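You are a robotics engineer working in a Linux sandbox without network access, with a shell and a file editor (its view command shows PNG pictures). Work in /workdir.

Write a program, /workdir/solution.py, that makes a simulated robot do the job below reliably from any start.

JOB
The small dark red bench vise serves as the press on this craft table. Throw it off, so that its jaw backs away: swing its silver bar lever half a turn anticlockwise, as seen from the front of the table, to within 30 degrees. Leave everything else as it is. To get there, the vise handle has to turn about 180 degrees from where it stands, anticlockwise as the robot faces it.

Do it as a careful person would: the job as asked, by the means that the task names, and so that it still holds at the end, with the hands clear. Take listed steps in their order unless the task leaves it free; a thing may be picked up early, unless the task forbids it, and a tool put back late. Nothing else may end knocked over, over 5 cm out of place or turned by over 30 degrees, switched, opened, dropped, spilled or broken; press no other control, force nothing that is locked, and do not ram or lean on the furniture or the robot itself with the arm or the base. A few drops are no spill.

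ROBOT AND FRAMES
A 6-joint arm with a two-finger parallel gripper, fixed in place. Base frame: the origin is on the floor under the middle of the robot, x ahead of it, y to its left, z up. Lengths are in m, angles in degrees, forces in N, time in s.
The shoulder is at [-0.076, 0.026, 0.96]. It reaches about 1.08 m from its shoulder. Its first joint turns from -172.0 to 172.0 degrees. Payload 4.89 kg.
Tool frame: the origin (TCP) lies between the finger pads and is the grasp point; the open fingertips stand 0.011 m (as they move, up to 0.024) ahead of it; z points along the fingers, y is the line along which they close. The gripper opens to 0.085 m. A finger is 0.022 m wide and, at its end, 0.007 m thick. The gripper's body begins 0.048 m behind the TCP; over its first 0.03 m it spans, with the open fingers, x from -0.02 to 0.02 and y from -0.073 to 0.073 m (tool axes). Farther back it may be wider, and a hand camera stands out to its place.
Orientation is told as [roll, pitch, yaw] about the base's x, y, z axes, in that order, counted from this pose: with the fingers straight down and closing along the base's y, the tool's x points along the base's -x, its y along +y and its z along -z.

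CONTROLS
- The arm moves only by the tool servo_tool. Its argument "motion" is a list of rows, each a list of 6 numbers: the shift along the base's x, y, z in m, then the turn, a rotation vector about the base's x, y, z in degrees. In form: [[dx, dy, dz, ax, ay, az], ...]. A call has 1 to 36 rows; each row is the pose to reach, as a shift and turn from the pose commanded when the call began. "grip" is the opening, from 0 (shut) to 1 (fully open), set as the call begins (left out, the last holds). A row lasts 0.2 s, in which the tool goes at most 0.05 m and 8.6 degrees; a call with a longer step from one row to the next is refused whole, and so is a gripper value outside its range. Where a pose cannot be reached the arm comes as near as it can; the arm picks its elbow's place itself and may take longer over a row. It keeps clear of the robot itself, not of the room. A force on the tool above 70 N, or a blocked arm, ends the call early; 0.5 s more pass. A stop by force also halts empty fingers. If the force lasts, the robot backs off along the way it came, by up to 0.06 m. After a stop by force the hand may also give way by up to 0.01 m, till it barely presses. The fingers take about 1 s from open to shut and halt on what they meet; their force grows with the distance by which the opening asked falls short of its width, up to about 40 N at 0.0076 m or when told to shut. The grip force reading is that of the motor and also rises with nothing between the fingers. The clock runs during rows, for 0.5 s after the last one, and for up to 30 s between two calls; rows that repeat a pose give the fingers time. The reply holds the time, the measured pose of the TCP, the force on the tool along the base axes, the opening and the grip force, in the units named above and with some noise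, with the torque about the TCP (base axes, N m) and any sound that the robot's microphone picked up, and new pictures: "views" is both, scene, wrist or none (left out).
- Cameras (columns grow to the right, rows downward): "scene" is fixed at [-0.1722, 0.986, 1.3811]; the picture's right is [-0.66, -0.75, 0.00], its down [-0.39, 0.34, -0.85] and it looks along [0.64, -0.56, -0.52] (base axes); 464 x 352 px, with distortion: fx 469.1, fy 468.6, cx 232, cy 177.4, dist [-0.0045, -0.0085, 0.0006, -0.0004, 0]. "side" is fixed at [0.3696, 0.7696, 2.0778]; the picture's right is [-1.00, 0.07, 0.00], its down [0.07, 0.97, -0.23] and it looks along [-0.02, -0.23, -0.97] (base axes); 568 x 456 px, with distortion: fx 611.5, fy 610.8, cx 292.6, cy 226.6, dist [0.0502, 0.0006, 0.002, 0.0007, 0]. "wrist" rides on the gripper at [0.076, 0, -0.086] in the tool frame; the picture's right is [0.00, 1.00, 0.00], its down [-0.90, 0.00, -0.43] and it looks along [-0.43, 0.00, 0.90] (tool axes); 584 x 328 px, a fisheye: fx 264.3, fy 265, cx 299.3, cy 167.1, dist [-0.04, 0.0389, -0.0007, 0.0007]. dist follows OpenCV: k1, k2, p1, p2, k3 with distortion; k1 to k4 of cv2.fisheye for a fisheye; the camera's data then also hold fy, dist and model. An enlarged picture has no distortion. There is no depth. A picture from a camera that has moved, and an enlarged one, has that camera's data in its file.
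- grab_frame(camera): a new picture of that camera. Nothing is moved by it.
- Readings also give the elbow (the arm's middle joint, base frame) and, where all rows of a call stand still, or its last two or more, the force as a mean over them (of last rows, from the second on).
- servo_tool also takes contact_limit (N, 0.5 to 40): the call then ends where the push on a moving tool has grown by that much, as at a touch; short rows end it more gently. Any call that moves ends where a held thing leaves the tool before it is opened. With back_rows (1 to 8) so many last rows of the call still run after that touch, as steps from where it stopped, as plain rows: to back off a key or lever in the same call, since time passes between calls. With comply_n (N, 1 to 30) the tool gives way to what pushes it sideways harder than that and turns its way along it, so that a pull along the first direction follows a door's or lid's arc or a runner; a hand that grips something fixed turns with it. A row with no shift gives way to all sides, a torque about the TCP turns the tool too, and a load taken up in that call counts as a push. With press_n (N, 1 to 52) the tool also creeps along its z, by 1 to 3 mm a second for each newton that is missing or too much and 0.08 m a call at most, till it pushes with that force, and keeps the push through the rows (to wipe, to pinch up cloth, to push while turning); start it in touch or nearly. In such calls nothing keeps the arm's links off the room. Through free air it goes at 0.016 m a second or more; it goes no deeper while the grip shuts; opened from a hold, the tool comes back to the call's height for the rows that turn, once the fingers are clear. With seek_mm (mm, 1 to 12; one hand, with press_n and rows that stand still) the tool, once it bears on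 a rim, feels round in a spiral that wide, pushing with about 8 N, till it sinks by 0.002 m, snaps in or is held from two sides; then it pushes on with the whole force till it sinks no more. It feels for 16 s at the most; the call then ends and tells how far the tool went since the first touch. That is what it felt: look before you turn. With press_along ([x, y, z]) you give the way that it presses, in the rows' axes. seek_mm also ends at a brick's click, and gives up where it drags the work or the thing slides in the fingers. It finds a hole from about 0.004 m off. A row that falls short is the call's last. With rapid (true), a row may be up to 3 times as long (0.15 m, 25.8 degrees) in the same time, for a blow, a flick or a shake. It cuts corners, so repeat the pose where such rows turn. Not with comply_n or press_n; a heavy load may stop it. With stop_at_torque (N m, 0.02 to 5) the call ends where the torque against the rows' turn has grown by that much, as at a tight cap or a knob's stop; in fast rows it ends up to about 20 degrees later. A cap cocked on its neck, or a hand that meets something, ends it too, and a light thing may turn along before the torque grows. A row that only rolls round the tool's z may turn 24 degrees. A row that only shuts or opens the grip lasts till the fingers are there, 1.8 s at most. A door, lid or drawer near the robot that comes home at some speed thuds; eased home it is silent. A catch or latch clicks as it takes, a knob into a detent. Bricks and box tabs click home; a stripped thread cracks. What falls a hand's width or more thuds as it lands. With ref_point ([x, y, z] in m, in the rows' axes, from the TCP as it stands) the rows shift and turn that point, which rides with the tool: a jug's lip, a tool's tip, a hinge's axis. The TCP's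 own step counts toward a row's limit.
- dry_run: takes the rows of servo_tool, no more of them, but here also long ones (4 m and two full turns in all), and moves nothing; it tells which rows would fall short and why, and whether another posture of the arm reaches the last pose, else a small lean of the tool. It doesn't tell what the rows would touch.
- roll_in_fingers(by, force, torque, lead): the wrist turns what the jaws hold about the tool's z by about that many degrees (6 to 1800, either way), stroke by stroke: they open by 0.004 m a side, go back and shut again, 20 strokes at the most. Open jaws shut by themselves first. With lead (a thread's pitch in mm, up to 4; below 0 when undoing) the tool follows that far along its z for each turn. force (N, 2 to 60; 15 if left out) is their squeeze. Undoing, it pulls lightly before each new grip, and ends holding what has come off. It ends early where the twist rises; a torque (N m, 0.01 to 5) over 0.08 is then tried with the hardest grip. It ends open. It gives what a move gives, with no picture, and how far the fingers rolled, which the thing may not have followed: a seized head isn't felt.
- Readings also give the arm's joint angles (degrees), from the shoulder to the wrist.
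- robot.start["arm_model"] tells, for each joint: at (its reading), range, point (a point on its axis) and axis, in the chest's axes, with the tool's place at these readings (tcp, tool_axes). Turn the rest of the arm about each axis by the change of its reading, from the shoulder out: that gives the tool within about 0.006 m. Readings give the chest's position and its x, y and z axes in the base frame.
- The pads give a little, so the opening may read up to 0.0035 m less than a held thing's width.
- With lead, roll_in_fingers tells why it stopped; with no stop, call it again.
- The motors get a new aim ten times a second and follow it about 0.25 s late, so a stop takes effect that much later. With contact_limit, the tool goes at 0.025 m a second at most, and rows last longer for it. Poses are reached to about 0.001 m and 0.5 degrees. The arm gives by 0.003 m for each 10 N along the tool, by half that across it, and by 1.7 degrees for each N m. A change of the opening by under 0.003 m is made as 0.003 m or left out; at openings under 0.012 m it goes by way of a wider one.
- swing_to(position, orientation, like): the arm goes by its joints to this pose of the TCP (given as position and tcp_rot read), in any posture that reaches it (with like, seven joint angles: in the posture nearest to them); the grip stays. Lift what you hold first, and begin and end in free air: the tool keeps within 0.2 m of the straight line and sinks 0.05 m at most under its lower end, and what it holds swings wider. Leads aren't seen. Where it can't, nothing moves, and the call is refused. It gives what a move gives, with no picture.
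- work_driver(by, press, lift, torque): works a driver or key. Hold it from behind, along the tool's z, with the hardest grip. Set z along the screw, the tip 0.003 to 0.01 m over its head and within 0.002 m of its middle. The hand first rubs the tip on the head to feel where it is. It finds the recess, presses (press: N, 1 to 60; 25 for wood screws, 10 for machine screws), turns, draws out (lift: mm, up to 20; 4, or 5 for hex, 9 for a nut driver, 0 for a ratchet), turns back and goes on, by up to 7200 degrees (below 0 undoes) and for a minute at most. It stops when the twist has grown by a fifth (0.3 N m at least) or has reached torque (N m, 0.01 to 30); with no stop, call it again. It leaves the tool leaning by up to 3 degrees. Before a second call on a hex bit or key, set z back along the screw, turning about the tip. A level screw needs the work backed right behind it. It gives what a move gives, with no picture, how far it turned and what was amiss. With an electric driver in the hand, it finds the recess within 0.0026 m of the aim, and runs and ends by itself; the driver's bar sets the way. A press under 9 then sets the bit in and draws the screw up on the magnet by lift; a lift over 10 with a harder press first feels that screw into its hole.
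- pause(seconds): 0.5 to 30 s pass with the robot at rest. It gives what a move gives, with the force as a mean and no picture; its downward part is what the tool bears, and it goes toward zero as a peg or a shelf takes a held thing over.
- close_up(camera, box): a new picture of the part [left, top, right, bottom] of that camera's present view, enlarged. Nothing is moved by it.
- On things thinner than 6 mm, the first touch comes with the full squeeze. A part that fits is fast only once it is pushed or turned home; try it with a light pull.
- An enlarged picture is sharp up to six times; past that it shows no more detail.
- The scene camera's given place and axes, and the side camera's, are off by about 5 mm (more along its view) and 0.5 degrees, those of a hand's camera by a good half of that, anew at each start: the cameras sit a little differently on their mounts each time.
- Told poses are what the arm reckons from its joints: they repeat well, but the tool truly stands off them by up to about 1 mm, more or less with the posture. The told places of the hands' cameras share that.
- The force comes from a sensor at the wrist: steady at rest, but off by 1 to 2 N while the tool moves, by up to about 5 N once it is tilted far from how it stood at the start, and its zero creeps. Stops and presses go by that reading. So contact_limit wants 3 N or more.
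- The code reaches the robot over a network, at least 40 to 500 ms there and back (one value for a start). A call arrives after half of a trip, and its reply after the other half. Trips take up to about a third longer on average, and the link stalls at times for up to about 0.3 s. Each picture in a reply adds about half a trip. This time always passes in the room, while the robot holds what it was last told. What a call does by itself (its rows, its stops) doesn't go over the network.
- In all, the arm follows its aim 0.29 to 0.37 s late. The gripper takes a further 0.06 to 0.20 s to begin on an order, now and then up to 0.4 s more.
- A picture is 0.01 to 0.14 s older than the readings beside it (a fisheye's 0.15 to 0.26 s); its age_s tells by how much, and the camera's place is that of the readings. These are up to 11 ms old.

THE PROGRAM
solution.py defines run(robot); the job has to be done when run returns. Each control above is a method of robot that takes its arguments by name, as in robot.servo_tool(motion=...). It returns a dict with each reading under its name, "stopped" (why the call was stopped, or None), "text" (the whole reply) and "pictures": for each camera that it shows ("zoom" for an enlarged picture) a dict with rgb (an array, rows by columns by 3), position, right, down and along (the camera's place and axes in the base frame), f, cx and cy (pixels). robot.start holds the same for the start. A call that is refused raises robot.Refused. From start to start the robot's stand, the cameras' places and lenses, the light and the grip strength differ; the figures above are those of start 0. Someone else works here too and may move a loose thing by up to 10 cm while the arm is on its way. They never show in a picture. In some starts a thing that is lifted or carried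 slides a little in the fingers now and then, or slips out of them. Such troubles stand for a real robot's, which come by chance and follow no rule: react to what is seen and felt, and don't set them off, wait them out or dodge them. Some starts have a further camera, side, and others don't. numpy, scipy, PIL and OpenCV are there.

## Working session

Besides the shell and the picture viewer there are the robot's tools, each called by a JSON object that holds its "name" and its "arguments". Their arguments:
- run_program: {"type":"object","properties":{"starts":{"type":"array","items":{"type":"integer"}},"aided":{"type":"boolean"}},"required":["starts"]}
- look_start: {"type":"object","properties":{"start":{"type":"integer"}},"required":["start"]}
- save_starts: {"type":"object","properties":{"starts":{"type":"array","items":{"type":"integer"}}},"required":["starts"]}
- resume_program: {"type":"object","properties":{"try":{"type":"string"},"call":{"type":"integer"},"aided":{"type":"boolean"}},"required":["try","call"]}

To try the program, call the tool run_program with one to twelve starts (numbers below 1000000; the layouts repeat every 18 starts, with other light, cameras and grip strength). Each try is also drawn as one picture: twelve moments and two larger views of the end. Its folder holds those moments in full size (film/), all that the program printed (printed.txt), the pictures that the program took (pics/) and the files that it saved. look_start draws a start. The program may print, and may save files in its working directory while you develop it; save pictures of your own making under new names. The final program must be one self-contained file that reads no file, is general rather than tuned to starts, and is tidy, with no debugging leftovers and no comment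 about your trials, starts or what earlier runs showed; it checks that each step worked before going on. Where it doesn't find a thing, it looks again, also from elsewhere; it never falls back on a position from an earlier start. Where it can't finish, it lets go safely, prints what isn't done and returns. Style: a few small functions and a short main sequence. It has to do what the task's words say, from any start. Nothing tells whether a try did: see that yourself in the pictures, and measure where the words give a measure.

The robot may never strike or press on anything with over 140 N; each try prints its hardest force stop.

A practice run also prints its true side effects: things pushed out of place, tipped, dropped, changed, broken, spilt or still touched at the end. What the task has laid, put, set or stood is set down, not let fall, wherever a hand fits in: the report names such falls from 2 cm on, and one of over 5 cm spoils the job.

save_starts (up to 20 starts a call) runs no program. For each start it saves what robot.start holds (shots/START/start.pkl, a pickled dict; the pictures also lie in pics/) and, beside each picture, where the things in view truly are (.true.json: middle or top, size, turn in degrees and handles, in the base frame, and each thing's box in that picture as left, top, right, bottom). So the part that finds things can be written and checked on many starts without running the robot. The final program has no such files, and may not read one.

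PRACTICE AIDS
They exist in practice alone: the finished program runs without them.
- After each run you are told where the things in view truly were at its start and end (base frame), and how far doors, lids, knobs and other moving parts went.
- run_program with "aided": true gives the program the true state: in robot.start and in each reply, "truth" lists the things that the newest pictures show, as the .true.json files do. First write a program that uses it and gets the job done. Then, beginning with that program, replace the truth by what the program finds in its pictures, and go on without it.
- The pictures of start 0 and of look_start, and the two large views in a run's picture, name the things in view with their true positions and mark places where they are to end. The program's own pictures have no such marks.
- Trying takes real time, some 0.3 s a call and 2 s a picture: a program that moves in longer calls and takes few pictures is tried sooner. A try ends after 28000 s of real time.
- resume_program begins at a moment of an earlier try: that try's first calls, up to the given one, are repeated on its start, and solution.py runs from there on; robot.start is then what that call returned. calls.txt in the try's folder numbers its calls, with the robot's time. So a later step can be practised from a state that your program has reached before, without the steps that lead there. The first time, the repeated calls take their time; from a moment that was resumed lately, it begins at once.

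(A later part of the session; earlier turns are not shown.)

```bash
cd /workdir; cat > dev/stats.py <<'EOF'
import pickle, json, glob, numpy as np, cv2
from scipy import ndimage as ndi
def ray(p,uv):
    uv=np.asarray(uv,float).reshape(-1,1,2)
    K=np.array([[p['f'],0,p['cx']],[0,p.get('fy',p['f']),p['cy']],[0,0,1]])
    und=cv2.fisheye.undistortPoints if p.get('model')=='fisheye' else cv2.undistortPoints
    xy=und(uv,K,np.array(p.get('dist',np.zeros(4)),float)).reshape(-1,2)
    d=xy@np.array([p['right'],p['down']])+p['along']
    return d/np.linalg.norm(d,axis=1,keepdims=True)
for d in sorted(glob.glob('shots/*'),key=lambda s:int(s[6:])):
    s=pickle.load(open(d+'/start.pkl','rb'))
    t=[x for x in json.load(open(d+'/pics/000_scene.true.json'))['things'] if x['name']=='vise handle'][0]
    a=np.array([.7071,.7071,0]); body=np.array(t['pivot'])+0.05*a
    out=f"{d[6:]:>6} {t['pivot'][:2]} z{s['position'][2]:.2f}"
    for c in ('scene','side'):
        if c not in s['pictures']: out+=' NO '+c; continue
        p=s['pictures'][c]
        r,g,b=cv2.GaussianBlur(p['rgb'].astype(np.float32),(0,0),1.0).transpose(2,0,1)
        m=(r>1.55*g+3)&(np.abs(g-b)<0.25*(r-g))
        m=ndi.binary_opening(m)
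        lab,n=ndi.label(ndi.binary_dilation(m,iterations=3)); lab*=m
        L=[]
        for k in range(1,n+1):
            v,u=np.nonzero(lab==k); e=ray(p,[u.mean(),v.mean()])[0]
            dist=(0.81-p['position'][2])/e[2]; P=p['position']+dist*e
            L.append((len(u)*(dist/p['f'])**2*1e4,np.linalg.norm((P-body)[:2])))
        L.sort(reverse=True)
        out+=f' | {c} '+' '.join(f'{A:.0f}@{e*100:.0f}' for A,e in L[:3])
    print(out)
EOF
python3 dev/stats.py
```

```text
     0 [0.7, 0.658] z0.97 | scene 63@2 1@48 | side 43@1 19@7
     1 [0.77, 0.729] z0.98 | scene 31@2 11@6 2@4 | side 42@1 10@7 1@4
     2 [0.771, 0.658] z1.03 | scene 67@3 4@47 3@6 | side 51@1
     3 [0.7, 0.658] z1.01 | scene 49@1 1@8 | side 52@1 14@7 5@47
     4 [0.771, 0.728] z1.06 | scene 57@2 4@46 1@7 | side 59@2 0@8 0@5
     5 [0.771, 0.658] z1.01 | scene 48@2 1@10 1@8 | side 61@2 0@6
     6 [0.7, 0.658] z0.96 | scene 12@5 0@4 | side 37@2 4@6 2@6
     7 [0.771, 0.728] z1.07 | scene 37@2 2@4 | side 44@1 9@46
     8 [0.771, 0.658] z0.99 | scene 54@3 15@6 | side 70@1 6@47
     9 [0.7, 0.658] z1.02 | scene 59@4 0@3 | side 13@4 2@45 1@5
    10 [0.771, 0.728] z1.04 | scene 10@2 8@6 2@2 | side 68@2
    11 [0.77, 0.658] z1.07 | scene 30@2 4@6 2@4 | side 56@1 0@7 0@6
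    12 [0.7, 0.658] z0.99 | scene 54@4 | side 76@1 6@46
    13 [0.771, 0.728] z1.02 | scene 57@2 | side 25@5 11@1 7@46
    14 [0.771, 0.658] z1.01 | scene 69@2 | side 41@1 14@7 3@26
    15 [0.771, 0.728] z0.96 | scene 19@3 6@3 4@5 | side 43@1 7@46
    16 [0.77, 0.658] z1.02 | scene 6@7 | side 53@2 7@47
    17 [0.771, 0.658] z1.02 | scene 22@3 4@7 | side 87@1
   100 [0.77, 0.729] z0.99 | scene 54@2 0@3 0@7 | side 35@2 4@34 2@8
   101 [0.77, 0.658] z1.01 | scene 60@1 | side 48@0 6@46
   102 [0.7, 0.658] z1.04 | scene 22@3 | side 57@2
   103 [0.771, 0.728] z1.06 | scene 12@4 | side 27@2 4@5 0@6
   104 [0.771, 0.658] z1.03 | scene 62@1 10@9 4@48 | side 58@2 1@4 0@6
   105 [0.77, 0.729] z1.01 | scene 40@1 | side 34@2 8@46
   106 [0.77, 0.658] z0.97 | scene 64@1 4@9 4@49 | side 37@2 1@4 0@4
   107 [0.771, 0.658] z1.04 | scene 9@5 | side 48@2 6@7 0@7
   108 [0.7, 0.658] z1.01 | scene 73@2 3@50 | side 36@2 2@6 1@4
   109 [0.77, 0.729] z0.96 | scene 46@2 | side 42@1 13@8 6@47
   110 [0.771, 0.658] z1.02 | scene 30@2 15@5 | side 21@3
   111 [0.7, 0.658] z1.04 | scene 10@2 9@5 2@4 | side 35@2 0@8
   112 [0.771, 0.728] z1.04 | scene 17@2 16@6 | side 50@2 11@6
   113 [0.77, 0.658] z1.05 | scene 25@4 | side 53@2 6@8 0@4
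   114 [0.7, 0.658] z1.00 | scene 52@3 | side 50@2 2@3
   115 [0.77, 0.729] z1.05 | scene 62@3 10@8 | side 21@3
   116 [0.771, 0.658] z1.05 | scene 50@2 6@8 | side 31@3 8@46 0@5
   117 [0.7, 0.658] z1.03 | scene 7@5 | side 46@1 7@7
   118 [0.771, 0.728] z1.02 | scene 44@3 | side 41@2 8@6 5@33
   119 [0.771, 0.658] z1.03 | scene 30@2 18@6 1@3 | side 60@1 8@46
  2000 [0.771, 0.658] z0.98 | scene 62@1 9@12 3@50 | side 38@2 0@6
  2001 [0.7, 0.658] z1.04 | scene 37@2 15@6 0@4 | side 78@2
  2002 [0.771, 0.728] z1.02 | scene 60@4 3@41 2@46 | side 47@2
  2003 [0.771, 0.658] z1.04 | scene 18@3 | side 39@1 1@9
  2004 [0.7, 0.658] z1.01 | scene 39@1 0@8 | side 63@2 8@46
  2005 [0.77, 0.729] z1.00 | scene 9@6 | side 37@2 1@7
  2006 [0.77, 0.658] z1.01 | scene 57@1 1@6 1@8 | side 67@1 6@46
  2007 [0.7, 0.658] z1.01 | scene 30@3 19@4 1@3 | side 44@1 5@46 2@8
  2008 [0.771, 0.728] z1.01 | scene 45@2 2@9 1@8 | side 51@2 1@7 1@4
  2009 [0.77, 0.658] z1.00 | scene 50@1 | side 37@1 8@7 1@5
  2010 [0.7, 0.658] z1.06 | scene 49@3 2@138 | side 46@1 7@46
  2011 [0.77, 0.729] z1.00 | scene 52@3 | side 42@1 7@31
  2012 [0.77, 0.658] z1.01 | scene 48@2 1@8 | side 21@4 1@5
  2013 [0.771, 0.728] z0.98 | scene 23@4 0@6 | side 40@2 13@6 1@4
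  2014 [0.77, 0.658] z1.06 | scene 64@1 5@47 | side 47@2 7@45 0@5
  2015 [0.77, 0.658] z1.00 | scene 7@4 2@3 | side 37@2 6@46 6@7
  2016 [0.7, 0.658] z1.02 | scene 22@7 16@3 0@3 | side 48@2
  2017 [0.771, 0.728] z1.06 | scene 48@3 | side 59@1 21@7 2@3
  2018 [0.77, 0.658] z0.97 | scene 63@3 4@7 4@46 | side 56@2 0@4
  2019 [0.7, 0.658] z1.01 | scene 42@2 12@6 | side 54@2 0@5
500020 [0.771, 0.658] z0.98 | scene 6@6 | side 46@3 7@5
500021 [0.77, 0.658] z0.97 | scene 31@2 | side 42@2 0@4
500022 [0.7, 0.658] z0.98 | scene 8@5 | side 48@1
500023 [0.77, 0.729] z1.07 | scene 41@2 | side 45@1 11@33 8@46
500024 [0.771, 0.658] z1.06 | scene 17@4 1@4 0@5 | side 48@2 7@43 5@46
500025 [0.7, 0.658] z0.97 | scene 69@1 2@51 | side 51@2 9@7 0@4
500026 [0.771, 0.728] z1.04 | scene 52@3 | side 43@1 7@45
500027 [0.771, 0.658] z0.98 | scene 48@1 | side 36@1 6@46 5@8
500028 [0.7, 0.658] z0.99 | scene 17@4 | side 56@1 5@45 0@7
500029 [0.77, 0.729] z1.06 | scene 54@4 | side 43@1 16@7 0@6
500030 [0.77, 0.658] z0.98 | scene 9@5 | side 51@1
500031 [0.7, 0.658] z1.05 | scene 58@3 | side 41@2
500032 [0.771, 0.728] z0.99 | scene 43@2 0@9 | side 43@3
500033 [0.771, 0.658] z1.01 | scene 47@3 4@9 1@8 | side 15@4 1@4 0@5
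500034 [0.7, 0.658] z1.02 | scene 8@5 | side 75@1
500035 [0.771, 0.728] z1.02 | scene 8@3 6@6 0@3 | side 38@1 7@47
500036 [0.771, 0.658] z1.01 | scene 35@5 17@2 2@3 | side 27@2 1@4
500037 [0.77, 0.729] z1.02 | scene 49@2 7@8 3@47 | side 32@2 20@4
500038 [0.771, 0.658] z1.05 | scene 7@4 1@3 | side 33@2 6@33 6@43
500039 [0.77, 0.658] z1.06 | scene 58@2 7@8 4@49 | side 38@1 1@3 0@5
```

```bash
cd /workdir; cat > dev/design.py <<'EOF'
import numpy as np
from scipy.spatial.transform import Rotation as Rot
R0=np.diag([-1.,1,-1]); rng=np.random.default_rng(0)
def ori(tilt,side,roll): return Rot.from_euler('XYZ',[side,-tilt,roll],degrees=True).as_matrix()@R0
caps=np.array([[0,.035,0],[0,-.035,0]])
def sim(views,s=0.13,prior=0.2):
    E=[]
    for _ in range(400):
        d=rng.normal(0,.002,3); w=Rot.from_rotvec(rng.normal(0,.2,3),degrees=True).as_matrix()
        A=[];b=[]
        for v in views:
            R=ori(*v); c=-s*R[:,2]+R@[.076,0,-.086]; ct=c+R@d+rng.normal(0,.0003,3)
            for k in range(2):
                r=caps[k]+rng.normal(0,.0002,3)-ct; r/=np.linalg.norm(r); r=R@w@R.T@r
                M=np.eye(3)-np.outer(r,r); row=np.zeros((3,9)); row[:,3*k:3*k+3]=M; row[:,6:]=-M@R
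                A.append(row);b.append(M@c)
        A.append(np.c_[np.zeros((3,6)),prior*np.eye(3)]);b.append(np.zeros(3))
        x=np.linalg.lstsq(np.vstack(A),np.concatenate(b),rcond=None)[0]
        E.append((x[:3]+x[3:6])/2)
    el=[]
    for v in views:
        R=ori(*v); c=-s*R[:,2]+R@[.076,0,-.086]; el.append((round(np.degrees(np.arcsin(c[2]/np.linalg.norm(c)))),round(np.degrees(np.arctan2(c[1],-c[0])))))
    return (np.std(E,0)*1e3).round(2),el
for V in [[(25,0,0),(25,20,0),(25,-20,0)],
          [(25,0,0),(25,0,60),(25,0,-60)],
          [(25,0,0),(25,25,60),(25,-25,-60)],
          [(25,0,0),(25,-25,60),(25,25,-60)],
          [(25,0,0),(25,-20,70),(25,20,-70)],
          [(25,0,0),(25,-20,80),(25,20,-80)],
          [(25,0,0),(25,-20,45),(25,20,-45)],
          [(22,0,0),(35,-20,80),(35,20,-80)],
          [(25,0,0),(25,20,0),(25,-20,0),(25,-20,70)],
          [(25,0,0),(25,15,0),(25,-15,0),(25,-20,70),(25,20,-70)],
          [(25,20,0),(25,-20,0),(25,-20,70),(25,20,-70)],
          ]:
    print(V,*sim(V), 'uncal',sim(V,prior=100)[0])
EOF
python3 dev/design.py
```

```text
[(25, 0, 0), (25, 20, 0), (25, -20, 0)] [3.06 0.9  0.68] [(46, 0), (42, -19), (42, 19)] uncal [2.89 2.03 0.65]
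[(25, 0, 0), (25, 0, 60), (25, 0, -60)] [2.81 0.28 5.95] [(46, 0), (52, -28), (52, 28)] uncal [2.83 1.54 6.01]
[(25, 0, 0), (25, 25, 60), (25, -25, -60)] [0.36 0.42 1.83] [(46, 0), (36, -47), (36, 47)] uncal [0.44 2.08 2.98]
[(25, 0, 0), (25, -25, 60), (25, 25, -60)] [1.17 0.25 1.47] [(46, 0), (56, 7), (56, -7)] uncal [2.9  1.11 2.56]
[(25, 0, 0), (25, -20, 70), (25, 20, -70)] [1.08 0.24 1.62] [(46, 0), (60, -2), (60, 2)] uncal [4.16 0.98 7.56]
[(25, 0, 0), (25, -20, 80), (25, 20, -80)] [0.85 0.22 1.43] [(46, 0), (63, -3), (63, 3)] uncal [3.95 0.8  7.53]
[(25, 0, 0), (25, -20, 45), (25, 20, -45)] [2.1  0.32 2.48] [(46, 0), (52, 4), (52, -4)] uncal [5.15 1.38 4.65]
[(22, 0, 0), (35, -20, 80), (35, 20, -80)] [7.25 0.3  9.72] [(49, 0), (54, -5), (54, 5)] uncal [21.12  0.74 28.36]
[(25, 0, 0), (25, 20, 0), (25, -20, 0), (25, -20, 70)] [0.6  0.32 0.68] [(46, 0), (42, -19), (42, 19), (60, -2)] uncal [2.22 1.81 2.35]
[(25, 0, 0), (25, 15, 0), (25, -15, 0), (25, -20, 70), (25, 20, -70)] [0.56 0.21 0.76] [(46, 0), (44, -15), (44, 15), (60, -2), (60, 2)] uncal [1.09 1.44 3.52]
[(25, 20, 0), (25, -20, 0), (25, -20, 70), (25, 20, -70)] [0.48 0.21 0.62] [(42, -19), (42, 19), (60, -2), (60, 2)] uncal [0.59 1.24 2.21]
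```

```bash
cd /workdir; cat > solution.py <<'EOF'
import numpy as np, pickle, cv2
from scipy import ndimage as ndi
from scipy.spatial.transform import Rotation as Rot
R0=np.diag([-1.,1,-1]); Z=np.array([0,0,1.])
SWEEP=np.array([(30,.051,.004),(45,.0455,.010),(60,.038,.017),(75,.029,.022),(90,.0187,.025),(111,.004,.026),(125,-.004,.025),(145,-.015,.019)])
PRESS=np.array([(110,-.005,.041),(125,-.015,.0375),(150,-.028,.0263),(165,-.033,.0172),(180,-.034,.007),(200,-.031,-.003),(218,-.029,-.012),(235,-.025,-.020)])
def pose(r): return np.array(r['position']), Rot.from_euler('xyz',r['tcp_rot'],degrees=True).as_matrix()@R0
def rows(p0,Ra,p1,Rb,step=0.04,turn=7):
    rv=Rot.from_matrix(Rb@Ra.T).as_rotvec(degrees=True)
    n=int(max(1,np.ceil(np.linalg.norm(p1-p0)/step),np.ceil(np.linalg.norm(rv)/turn)))
    return [list(np.r_[(p1-p0)*k/n,rv*k/n]) for k in range(1,n+1)]
def ori(yaw,side=0,roll=0): return (Rot.from_euler('z',yaw,degrees=True)*Rot.from_euler('XYZ',[side,-25,roll],degrees=True)).as_matrix()@R0
def ray(p,uv):
    uv=np.asarray(uv,float).reshape(-1,1,2)
    K=np.array([[p['f'],0,p['cx']],[0,p.get('fy',p['f']),p['cy']],[0,0,1]])
    und=cv2.fisheye.undistortPoints if p.get('model')=='fisheye' else cv2.undistortPoints
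    xy=und(uv,K,np.array(p.get('dist',np.zeros(4)),float)).reshape(-1,2)
    d=xy@np.array([p['right'],p['down']])+p['along']
    return d/np.linalg.norm(d,axis=1,keepdims=True)
def run(robot):
    S={'r':robot.start}; log=[]
    t=[x for x in S['r']['truth'] if x['name']=='vise handle'][0]
    a=np.array(t['axis']);a/=np.linalg.norm(a); right=np.cross(a,Z)
    hub=np.array(t['pivot'])-0.0523*a
    p=robot.start['pictures']['scene']
    r,g,b=cv2.GaussianBlur(p['rgb'].astype(np.float32),(0,0),1.0).transpose(2,0,1)
    m=ndi.binary_opening((r>1.55*g+3)&(np.abs(g-b)<0.25*(r-g)))
    lab,n=ndi.label(ndi.binary_dilation(m,iterations=3)); lab*=m
    k=np.argmax(np.bincount(lab.ravel())[1:])+1
    v,u=np.nonzero(lab==k); e=ray(p,[u.mean(),v.mean()])[0]
    B=p['position']+(0.81-p['position'][2])/e[2]*e
    def go(p,R,**k):
        m=rows(*pose(S['r']),p,R)
        S['r']=r=robot.servo_tool(motion=m+[m[-1]]*2,**k)
        err=np.linalg.norm(np.array(r['position'])-p)
        if err>0.002 or r['stopped']: print('err',err,r['stopped'],r['joint angles'])
    def look(tag,P,s,R,**k):
        go(P-s*R[:,2],R,**k)
        z=robot.close_up(camera='wrist',box=[170,0,430,260])
        now=[q['now'] for q in z['truth'] if q['name']=='vise handle']
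        log.append(dict(tag=tag,pic=z['pictures']['zoom'],pose=pose(S['r']),aim=P,s=s,hub=hub,now=now))
        return now
    V=[(20,-70),(20,0),(-20,0),(-20,70)]
    hd=np.degrees(np.arctan2(B[1],B[0])); h=np.r_[B[:2],0]/np.linalg.norm(B[:2])
    for v in V: look('far',B-0.06*h,0.20,ori(hd,*v))
    for v in V[::-1]: look('near',hub,0.13,ori(45,*v))
    R=ori(45)
    look('angle',hub,0.13,R,grip=0)
    def tcp(T,an): return hub+np.interp(an,T[:,0],T[:,1])*right+np.interp(an,T[:,0],T[:,2])*Z+0.003*a-0.024*R[:,2]
    def path(P,**k):
        p0,_=pose(S['r'])
        m=[list(np.r_[q-p0,0,0,0]) for q in P]
        S['r']=r=robot.servo_tool(motion=m,**k)
        f=np.array(r['wrist_force']); return f'F {f@right:.1f} {f@a:.1f} {f[2]:.1f} {r["stopped"]}'
    now=0
    for i in range(3):
        an=(-now-42)%180+42
        T=SWEEP if an<125 else PRESS
        end=min(T[-1,0],an+180+now)
        p0=tcp(T,an-12); top=p0.copy(); top[2]=hub[2]+0.085
        go(top,R)
        x=path(np.linspace(top,p0,12)[1:],contact_limit=15)
        y=path([tcp(T,q) for q in np.linspace(an-12,end,30)],contact_limit=15)
        p1=tcp(T,end-15); top=p1.copy(); top[2]=hub[2]+0.085
        path([tcp(T,q) for q in np.linspace(end,end-15,4)[1:]]+list(np.linspace(p1,top,5)[1:]))
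        now=look('angle',hub,0.13,R)[0]
        print(f'{an:.0f}->{end:.0f}',x,y,'now',now)
    pickle.dump(log,open('log.pkl','wb'))
EOF
```

```text
(no output)
```

{"name": "run_program", "arguments": {"starts": [0,4,5,16], "aided": true}}

```text
start 0: the program ran to its end; ended at 74 s after 36 calls; force stops 0; side effects: none; picture: runs/007_start0/film.png
truly, at the start (base frame, m): vise handle middle [0.68, 0.637, 0.824], turned to 0.0 degrees (shut -1440.0, open 3720.0)
truly, at the end (base frame, m): vise handle middle [0.679, 0.636, 0.824], turned to -179.7 degrees (shut -1440.0, open 3720.0); wooden block middle [0.619, 0.682, 0.8], turned -35.0 degrees; vise jaw middle [0.731, 0.688, 0.824], slid to -0.0015 (shut 0.031, open -0.012); craft stick middle [0.746, 0.605, 0.781], turned 43.0 degrees; craft stick middle [0.76, 0.596, 0.781], turned 44.0 degrees; wooden cube middle [0.75, 0.708, 0.822], turned -45.0 degrees; craft stick middle [0.769, 0.582, 0.781], turned 46.0 degrees; craft stick middle [0.783, 0.573, 0.781], turned 47.0 degrees; blank card tag middle [0.806, 0.502, 0.78], turned -42.0 degrees; rubber stamp middle [0.849, 0.566, 0.818], turned -40.0 degrees; short dowel middle [0.629, 0.802, 0.784], turned 41.0 degrees; short dowel middle [0.611, 0.812, 0.784], turned 44.0 degrees; short dowel middle [0.593, 0.822, 0.784], turned 47.0 degrees; wooden disc middle [0.501, 0.826, 0.785], turned -45.0 degrees; sanding disc middle [0.966, 0.641, 0.86], turned to 0.0 degrees (shut 0.0, open 360.0); bamboo skewer middle [0.664, 0.927, 0.784], turned 46.0 degrees
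truly, parts that move: vise handle turns from -1440 (shut) to 3720 (open) degrees: 0 at the start, -179.7 to 0 on the way, -179.7 at the end; vise jaw slides from 31 (shut) to -12 (open) mm: 0 at the start, -1.5 to 0 on the way, -1.5 at the end; sanding disc turns from 0 (shut) to 360 (open) degrees: 0 at the start, 0 to 0 on the way, 0 at the end
180->235 F -3.4 -0.4 -0.3 None F -4.3 -0.8 0.8 None now -54.6
55->145 F -3.1 -0.0 -0.3 None F -2.7 -0.4 -0.2 None now -143.9
144->180 F -3.3 -0.2 -0.8 None F -3.6 -0.6 0.0 None now -179.7

start 4: the program ran to its end; ended at 80 s after 36 calls; force stops 0; side effects: none; picture: runs/007_start4/film.png
truly, at the start (base frame, m): vise handle middle [0.751, 0.708, 0.824], turned to 0.0 degrees (shut -1440.0, open 3720.0)
truly, at the end (base frame, m): vise handle middle [0.749, 0.707, 0.824], turned to -179.9 degrees (shut -1440.0, open 3720.0); wooden block middle [0.689, 0.753, 0.8], turned -35.0 degrees; vise jaw middle [0.802, 0.759, 0.824], slid to -0.0015 (shut 0.031, open -0.012); craft stick middle [0.817, 0.675, 0.781], turned 43.0 degrees; craft stick middle [0.831, 0.667, 0.781], turned 44.0 degrees; wooden cube middle [0.821, 0.779, 0.822], turned -45.0 degrees; craft stick middle [0.839, 0.653, 0.781], turned 46.0 degrees; craft stick middle [0.853, 0.644, 0.781], turned 47.0 degrees; blank card tag middle [0.877, 0.573, 0.78], turned -42.0 degrees; rubber stamp middle [0.919, 0.636, 0.818], turned -40.0 degrees; short dowel middle [0.7, 0.873, 0.784], turned 41.0 degrees; short dowel middle [0.682, 0.882, 0.784], turned 44.0 degrees; short dowel middle [0.663, 0.892, 0.784], turned 47.0 degrees; wooden disc middle [0.571, 0.897, 0.785], turned -45.0 degrees; sanding disc middle [1.037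, 0.711, 0.86], turned to 0.0 degrees (shut 0.0, open 360.0); bamboo skewer middle [0.735, 0.998, 0.784], turned 46.0 degrees
truly, parts that move: vise handle turns from -1440 (shut) to 3720 (open) degrees: 0 at the start, -179.9 to 0 on the way, -179.9 at the end; vise jaw slides from 31 (shut) to -12 (open) mm: 0 at the start, -1.5 to 0 on the way, -1.5 at the end; sanding disc turns from 0 (shut) to 360 (open) degrees: 0 at the start, 0 to 0 on the way, 0 at the end
180->235 F 0.2 -1.5 0.0 None F 0.6 -1.6 1.9 None now -54.2
54->145 F -0.4 -1.1 0.0 None F -0.2 -1.6 0.2 None now -147.8
148->180 F -0.7 -1.3 0.3 None F 0.0 -0.8 0.9 None now -179.9

start 5: the program ran to its end; ended at 82 s after 36 calls; force stops 0; side effects: none; picture: runs/007_start5/film.png
truly, at the start (base frame, m): vise handle middle [0.751, 0.637, 0.824], turned to 0.0 degrees (shut -1440.0, open 3720.0)
truly, at the end (base frame, m): vise handle middle [0.749, 0.636, 0.824], turned to -180.0 degrees (shut -1440.0, open 3720.0); wooden block middle [0.689, 0.682, 0.8], turned -35.0 degrees; vise jaw middle [0.802, 0.688, 0.824], slid to -0.0015 (shut 0.031, open -0.012); craft stick middle [0.817, 0.605, 0.781], turned 43.0 degrees; craft stick middle [0.831, 0.596, 0.781], turned 44.0 degrees; wooden cube middle [0.821, 0.708, 0.822], turned -45.0 degrees; craft stick middle [0.839, 0.582, 0.781], turned 46.0 degrees; craft stick middle [0.853, 0.573, 0.781], turned 47.0 degrees; blank card tag middle [0.877, 0.502, 0.78], turned -42.0 degrees; rubber stamp middle [0.919, 0.566, 0.818], turned -40.0 degrees; short dowel middle [0.7, 0.802, 0.784], turned 41.0 degrees; short dowel middle [0.682, 0.812, 0.784], turned 44.0 degrees; short dowel middle [0.663, 0.822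, 0.784], turned 47.0 degrees; wooden disc middle [0.571, 0.826, 0.785], turned -45.0 degrees; sanding disc middle [1.037, 0.641, 0.86], turned to 0.0 degrees (shut 0.0, open 360.0); bamboo skewer middle [0.735, 0.927, 0.784], turned 46.0 degrees
truly, parts that move: vise handle turns from -1440 (shut) to 3720 (open) degrees: 0 at the start, -180 to 0 on the way, -180 at the end; vise jaw slides from 31 (shut) to -12 (open) mm: 0 at the start, -1.5 to 0 on the way, -1.5 at the end; sanding disc turns from 0 (shut) to 360 (open) degrees: 0 at the start, 0 to 0 on the way, 0 at the end
180->235 F 0.8 -0.5 0.1 None F 0.6 -2.1 1.2 None now -55.1
55->145 F 0.5 -0.9 -0.2 None F 1.2 -0.9 -0.3 None now -145.2
145->180 F 0.8 -0.8 -0.3 None F 0.4 -0.8 0.3 None now -180.0

start 16: the program ran to its end; ended at 72 s after 36 calls; force stops 0; side effects: none; picture: runs/007_start16/film.png
truly, at the start (base frame, m): vise handle middle [0.75, 0.638, 0.824], turned to 0.0 degrees (shut -1440.0, open 3720.0); wooden block middle [0.689, 0.683, 0.8], turned -35.0 degrees; wooden disc middle [0.571, 0.826, 0.785], turned -45.0 degrees
truly, at the end (base frame, m): vise handle middle [0.749, 0.637, 0.824], turned to -182.6 degrees (shut -1440.0, open 3720.0); wooden block middle [0.689, 0.683, 0.8], turned -35.0 degrees; vise jaw middle [0.801, 0.689, 0.824], slid to -0.0015 (shut 0.031, open -0.012); craft stick middle [0.816, 0.605, 0.781], turned 43.0 degrees; craft stick middle [0.831, 0.596, 0.781], turned 45.0 degrees; wooden cube middle [0.821, 0.708, 0.822], turned -45.0 degrees; craft stick middle [0.839, 0.582, 0.781], turned 46.0 degrees; craft stick middle [0.853, 0.574, 0.781], turned 48.0 degrees; blank card tag middle [0.877, 0.502, 0.78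], turned -42.0 degrees; rubber stamp middle [0.919, 0.566, 0.818], turned -40.0 degrees; short dowel middle [0.7, 0.802, 0.784], turned 41.0 degrees; short dowel middle [0.681, 0.812, 0.784], turned 44.0 degrees; short dowel middle [0.663, 0.822, 0.784], turned 47.0 degrees; wooden disc middle [0.571, 0.826, 0.785], turned -45.0 degrees; sanding disc middle [1.036, 0.641, 0.86], turned to 0.0 degrees (shut 0.0, open 360.0); bamboo skewer middle [0.734, 0.927, 0.784], turned 46.0 degrees
truly, parts that move: vise handle turns from -1440 (shut) to 3720 (open) degrees: 0 at the start, -182.6 to 0 on the way, -182.6 at the end; vise jaw slides from 31 (shut) to -12 (open) mm: 0 at the start, -1.5 to 0 on the way, -1.5 at the end; sanding disc turns from 0 (shut) to 360 (open) degrees: 0 at the start, 0 to 0 on the way, 0 at the end; turntable plate turns from 0 (shut) to 360 (open) degrees: -0 at the start, -0 to -0 on the way, -0 at the end
180->235 F -1.2 0.6 0.8 None F -1.3 0.4 1.6 None now -51.9
52->145 F -1.6 0.6 0.1 None F -1.4 -0.3 0.5 None now -145.8
146->180 F -1.6 0.4 -0.3 None F -1.0 -0.4 0.0 None now -182.6
```

```bash
cd /workdir; python3 -c "
import cv2, numpy as np, pickle
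rowsA=[]
for s,idx in ((0,(0,1,3,4,5)),(4,(0,2,3,6,7)),(5,(1,5,8,9,10)),(16,(3,6,8,9,10))):
    L=pickle.load(open(f'runs/007_start{s}/log.pkl','rb'))
    rowsA.append(np.hstack([cv2.resize(L[i]['pic']['rgb'][::-1,::-1,::-1],(300,300),interpolation=cv2.INTER_AREA) for i in idx]))
print(L[0]['pic']['rgb'].shape,L[0]['pic']['f'])
cv2.imwrite('dev/b.png',np.vstack(rowsA))
"
```

```text
(584, 584, 3) 454.2
```

View /workdir/dev/b.png

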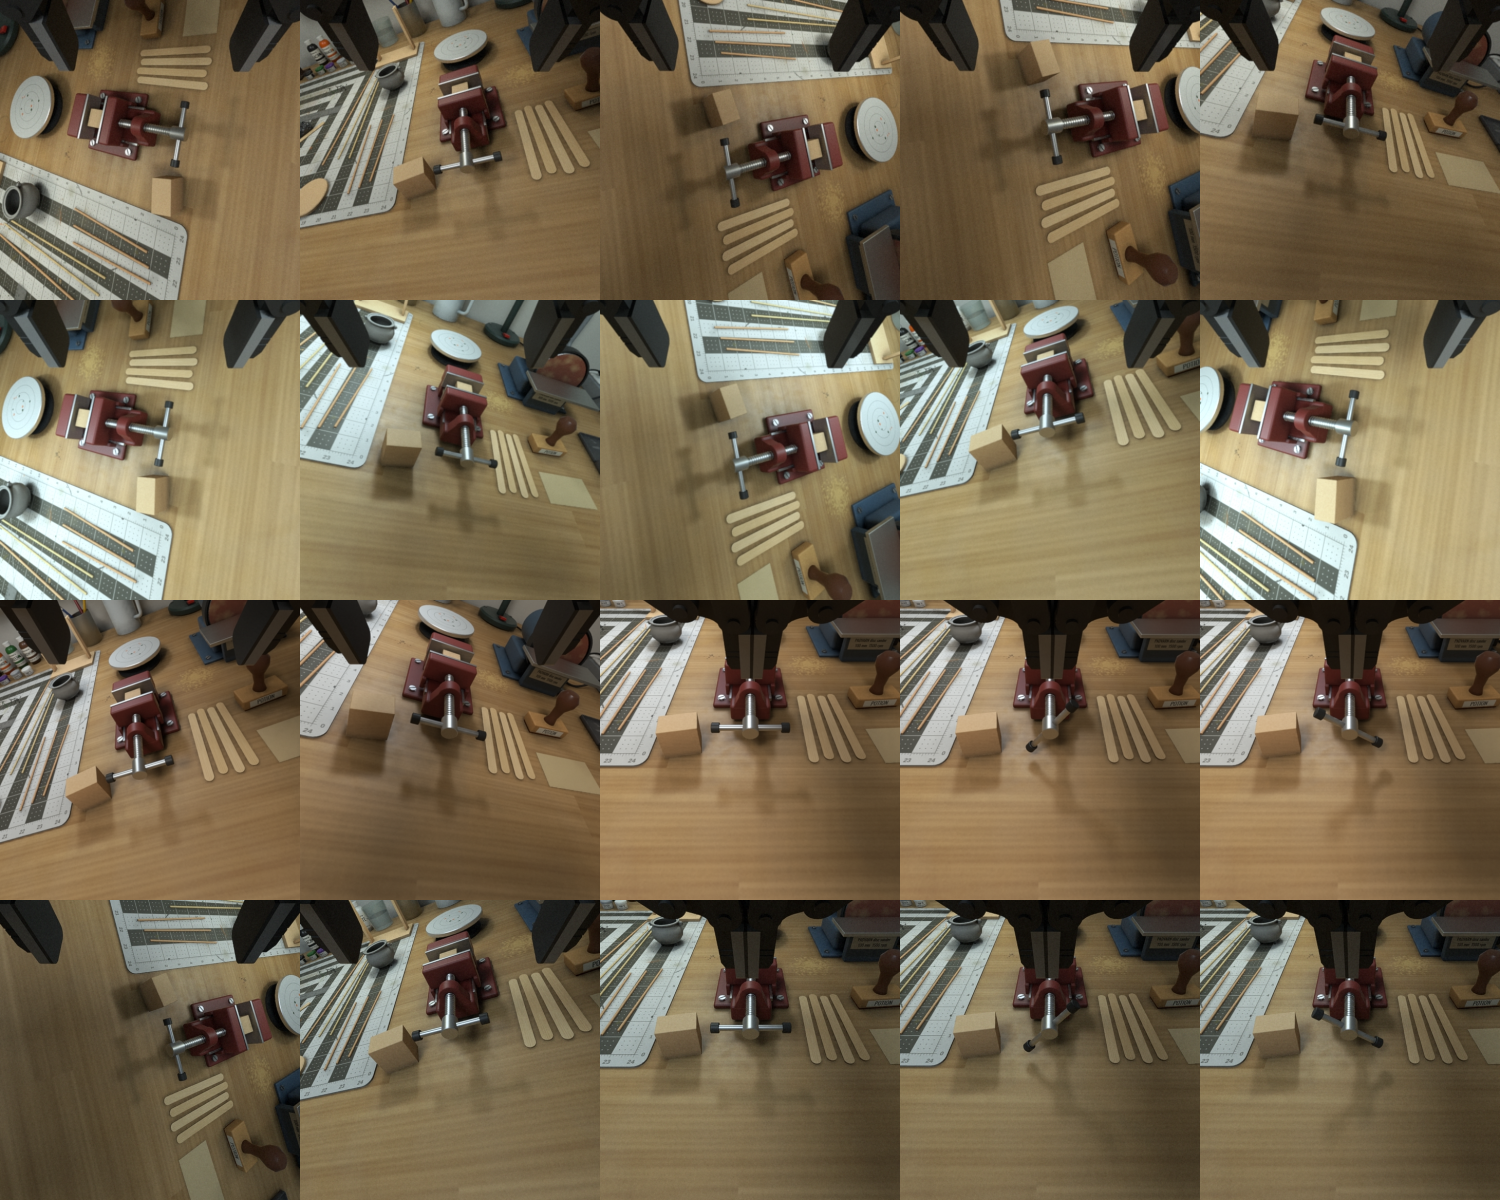

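```bash
cd /workdir; cat > dev/design2.py <<'EOF'
import numpy as np, itertools
from scipy.spatial.transform import Rotation as Rot
R0=np.diag([-1.,1,-1])
def ori(tilt,side,roll): return Rot.from_euler('XYZ',[side,-tilt,roll],degrees=True).as_matrix()@R0
caps=np.array([[0,.035,0],[0,-.035,0]]); s=0.12
def info(v):
    R=ori(*v); c=-s*R[:,2]+R@[.076,0,-.086]; A=[]
    for k in range(2):
        r=caps[k]-c; r/=np.linalg.norm(r); M=np.eye(3)-np.outer(r,r); row=np.zeros((3,9)); row[:,3*k:3*k+3]=M; row[:,6:]=-M@R; A.append(row)
    A=np.vstack(A); return A.T@A, c
C=[]
for tilt in (20,25):
  for side in range(-25,26,5):
    for roll in range(0,131,10):
        I,c=info((tilt,side,roll)); back=-c[0]/c[2]*0.044
        if back<0.030: C.append(((tilt,side,roll),I+info((tilt,-side,-roll))[0],round(back,3),round(c[1]/c[2]*.044,3)))
res=[]
W=np.c_[np.eye(3),np.eye(3),np.zeros((3,3))]/2
for a,b in itertools.combinations(C,2):
    S=np.linalg.inv((a[1]+b[1])/0.45**2+np.diag([0]*6+[1/2.2**2]*3)); e=np.sqrt(np.diag(W@S@W.T))
    res.append((np.linalg.norm(e*[.5,1,1]),a[0],b[0],a[2:],b[2:],e.round(2)))
res.sort(key=lambda r:r[0])
for r in res[:4]: print(r)
for lim,sl,t in ((110,20,20),(100,20,25),(90,20,25),(90,20,20)):
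    print(lim,sl,t)
    for r in [r for r in res if max(r[1][2],r[2][2])<=lim and max(abs(r[1][1]),abs(r[2][1]))<=sl and min(r[1][0],r[2][0])>=t][:3]: print(r)
EOF
python3 dev/design2.py | sed 's/np.float64//g'
```

```text
((0.4486639423297752), (20, -25, 50), (20, 25, 130), ((0.028), (0.005)), ((0.007), (-0.038)), array([0.22, 0.18, 0.39]))
((0.4487321460503473), (20, -25, 50), (25, 25, 130), ((0.028), (0.005)), ((0.012), (-0.038)), array([0.23, 0.18, 0.39]))
((0.45056140083174184), (20, -25, 50), (25, 25, 120), ((0.028), (0.005)), ((0.015), (-0.041)), array([0.23, 0.19, 0.39]))
((0.4508135219990891), (20, -25, 60), (20, 25, 130), ((0.024), (0.004)), ((0.007), (-0.038)), array([0.22, 0.18, 0.4 ]))
110 20 20
((0.5366890807483977), (20, -20, 50), (25, 20, 110), ((0.028), (0.001)), ((0.017), (-0.037)), array([0.26, 0.19, 0.49]))
((0.5378135949966076), (20, -20, 60), (25, 20, 110), ((0.024), (-0.0)), ((0.017), (-0.037)), array([0.26, 0.18, 0.49]))
((0.5379548545965781), (20, 20, 70), (25, -20, 110), ((0.028), (-0.038)), ((0.013), (0.0)), array([0.25, 0.18, 0.49]))
100 20 25
((0.5467444448263308), (25, -20, 60), (25, 20, 100), ((0.029), (-0.001)), ((0.021), (-0.039)), array([0.29, 0.19, 0.49]))
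((0.547176137815487), (25, -20, 70), (25, 20, 100), ((0.026), (-0.002)), ((0.021), (-0.039)), array([0.28, 0.18, 0.5 ]))
((0.5478421157107821), (25, -20, 80), (25, 20, 100), ((0.022), (-0.002)), ((0.021), (-0.039)), array([0.28, 0.18, 0.5 ]))
90 20 25
((0.5481759583568124), (25, -20, 70), (25, 20, 90), ((0.026), (-0.002)), ((0.026), (-0.04)), array([0.28, 0.19, 0.5 ]))
((0.5482041715428307), (25, -20, 90), (25, 20, 90), ((0.019), (-0.002)), ((0.026), (-0.04)), array([0.28, 0.18, 0.5 ]))
((0.5482608920185056), (25, -20, 80), (25, 20, 90), ((0.022), (-0.002)), ((0.026), (-0.04)), array([0.28, 0.18, 0.5 ]))
90 20 20
((0.5397451702367801), (20, 20, 70), (25, -20, 90), ((0.028), (-0.038)), ((0.019), (-0.002)), array([0.26, 0.18, 0.49]))
((0.5398952237271039), (20, 20, 70), (25, -20, 80), ((0.028), (-0.038)), ((0.022), (-0.002)), array([0.26, 0.19, 0.49]))
((0.540073304588162), (20, 20, 70), (25, -20, 70), ((0.028), (-0.038)), ((0.026), (-0.002)), array([0.27, 0.19, 0.49]))
```

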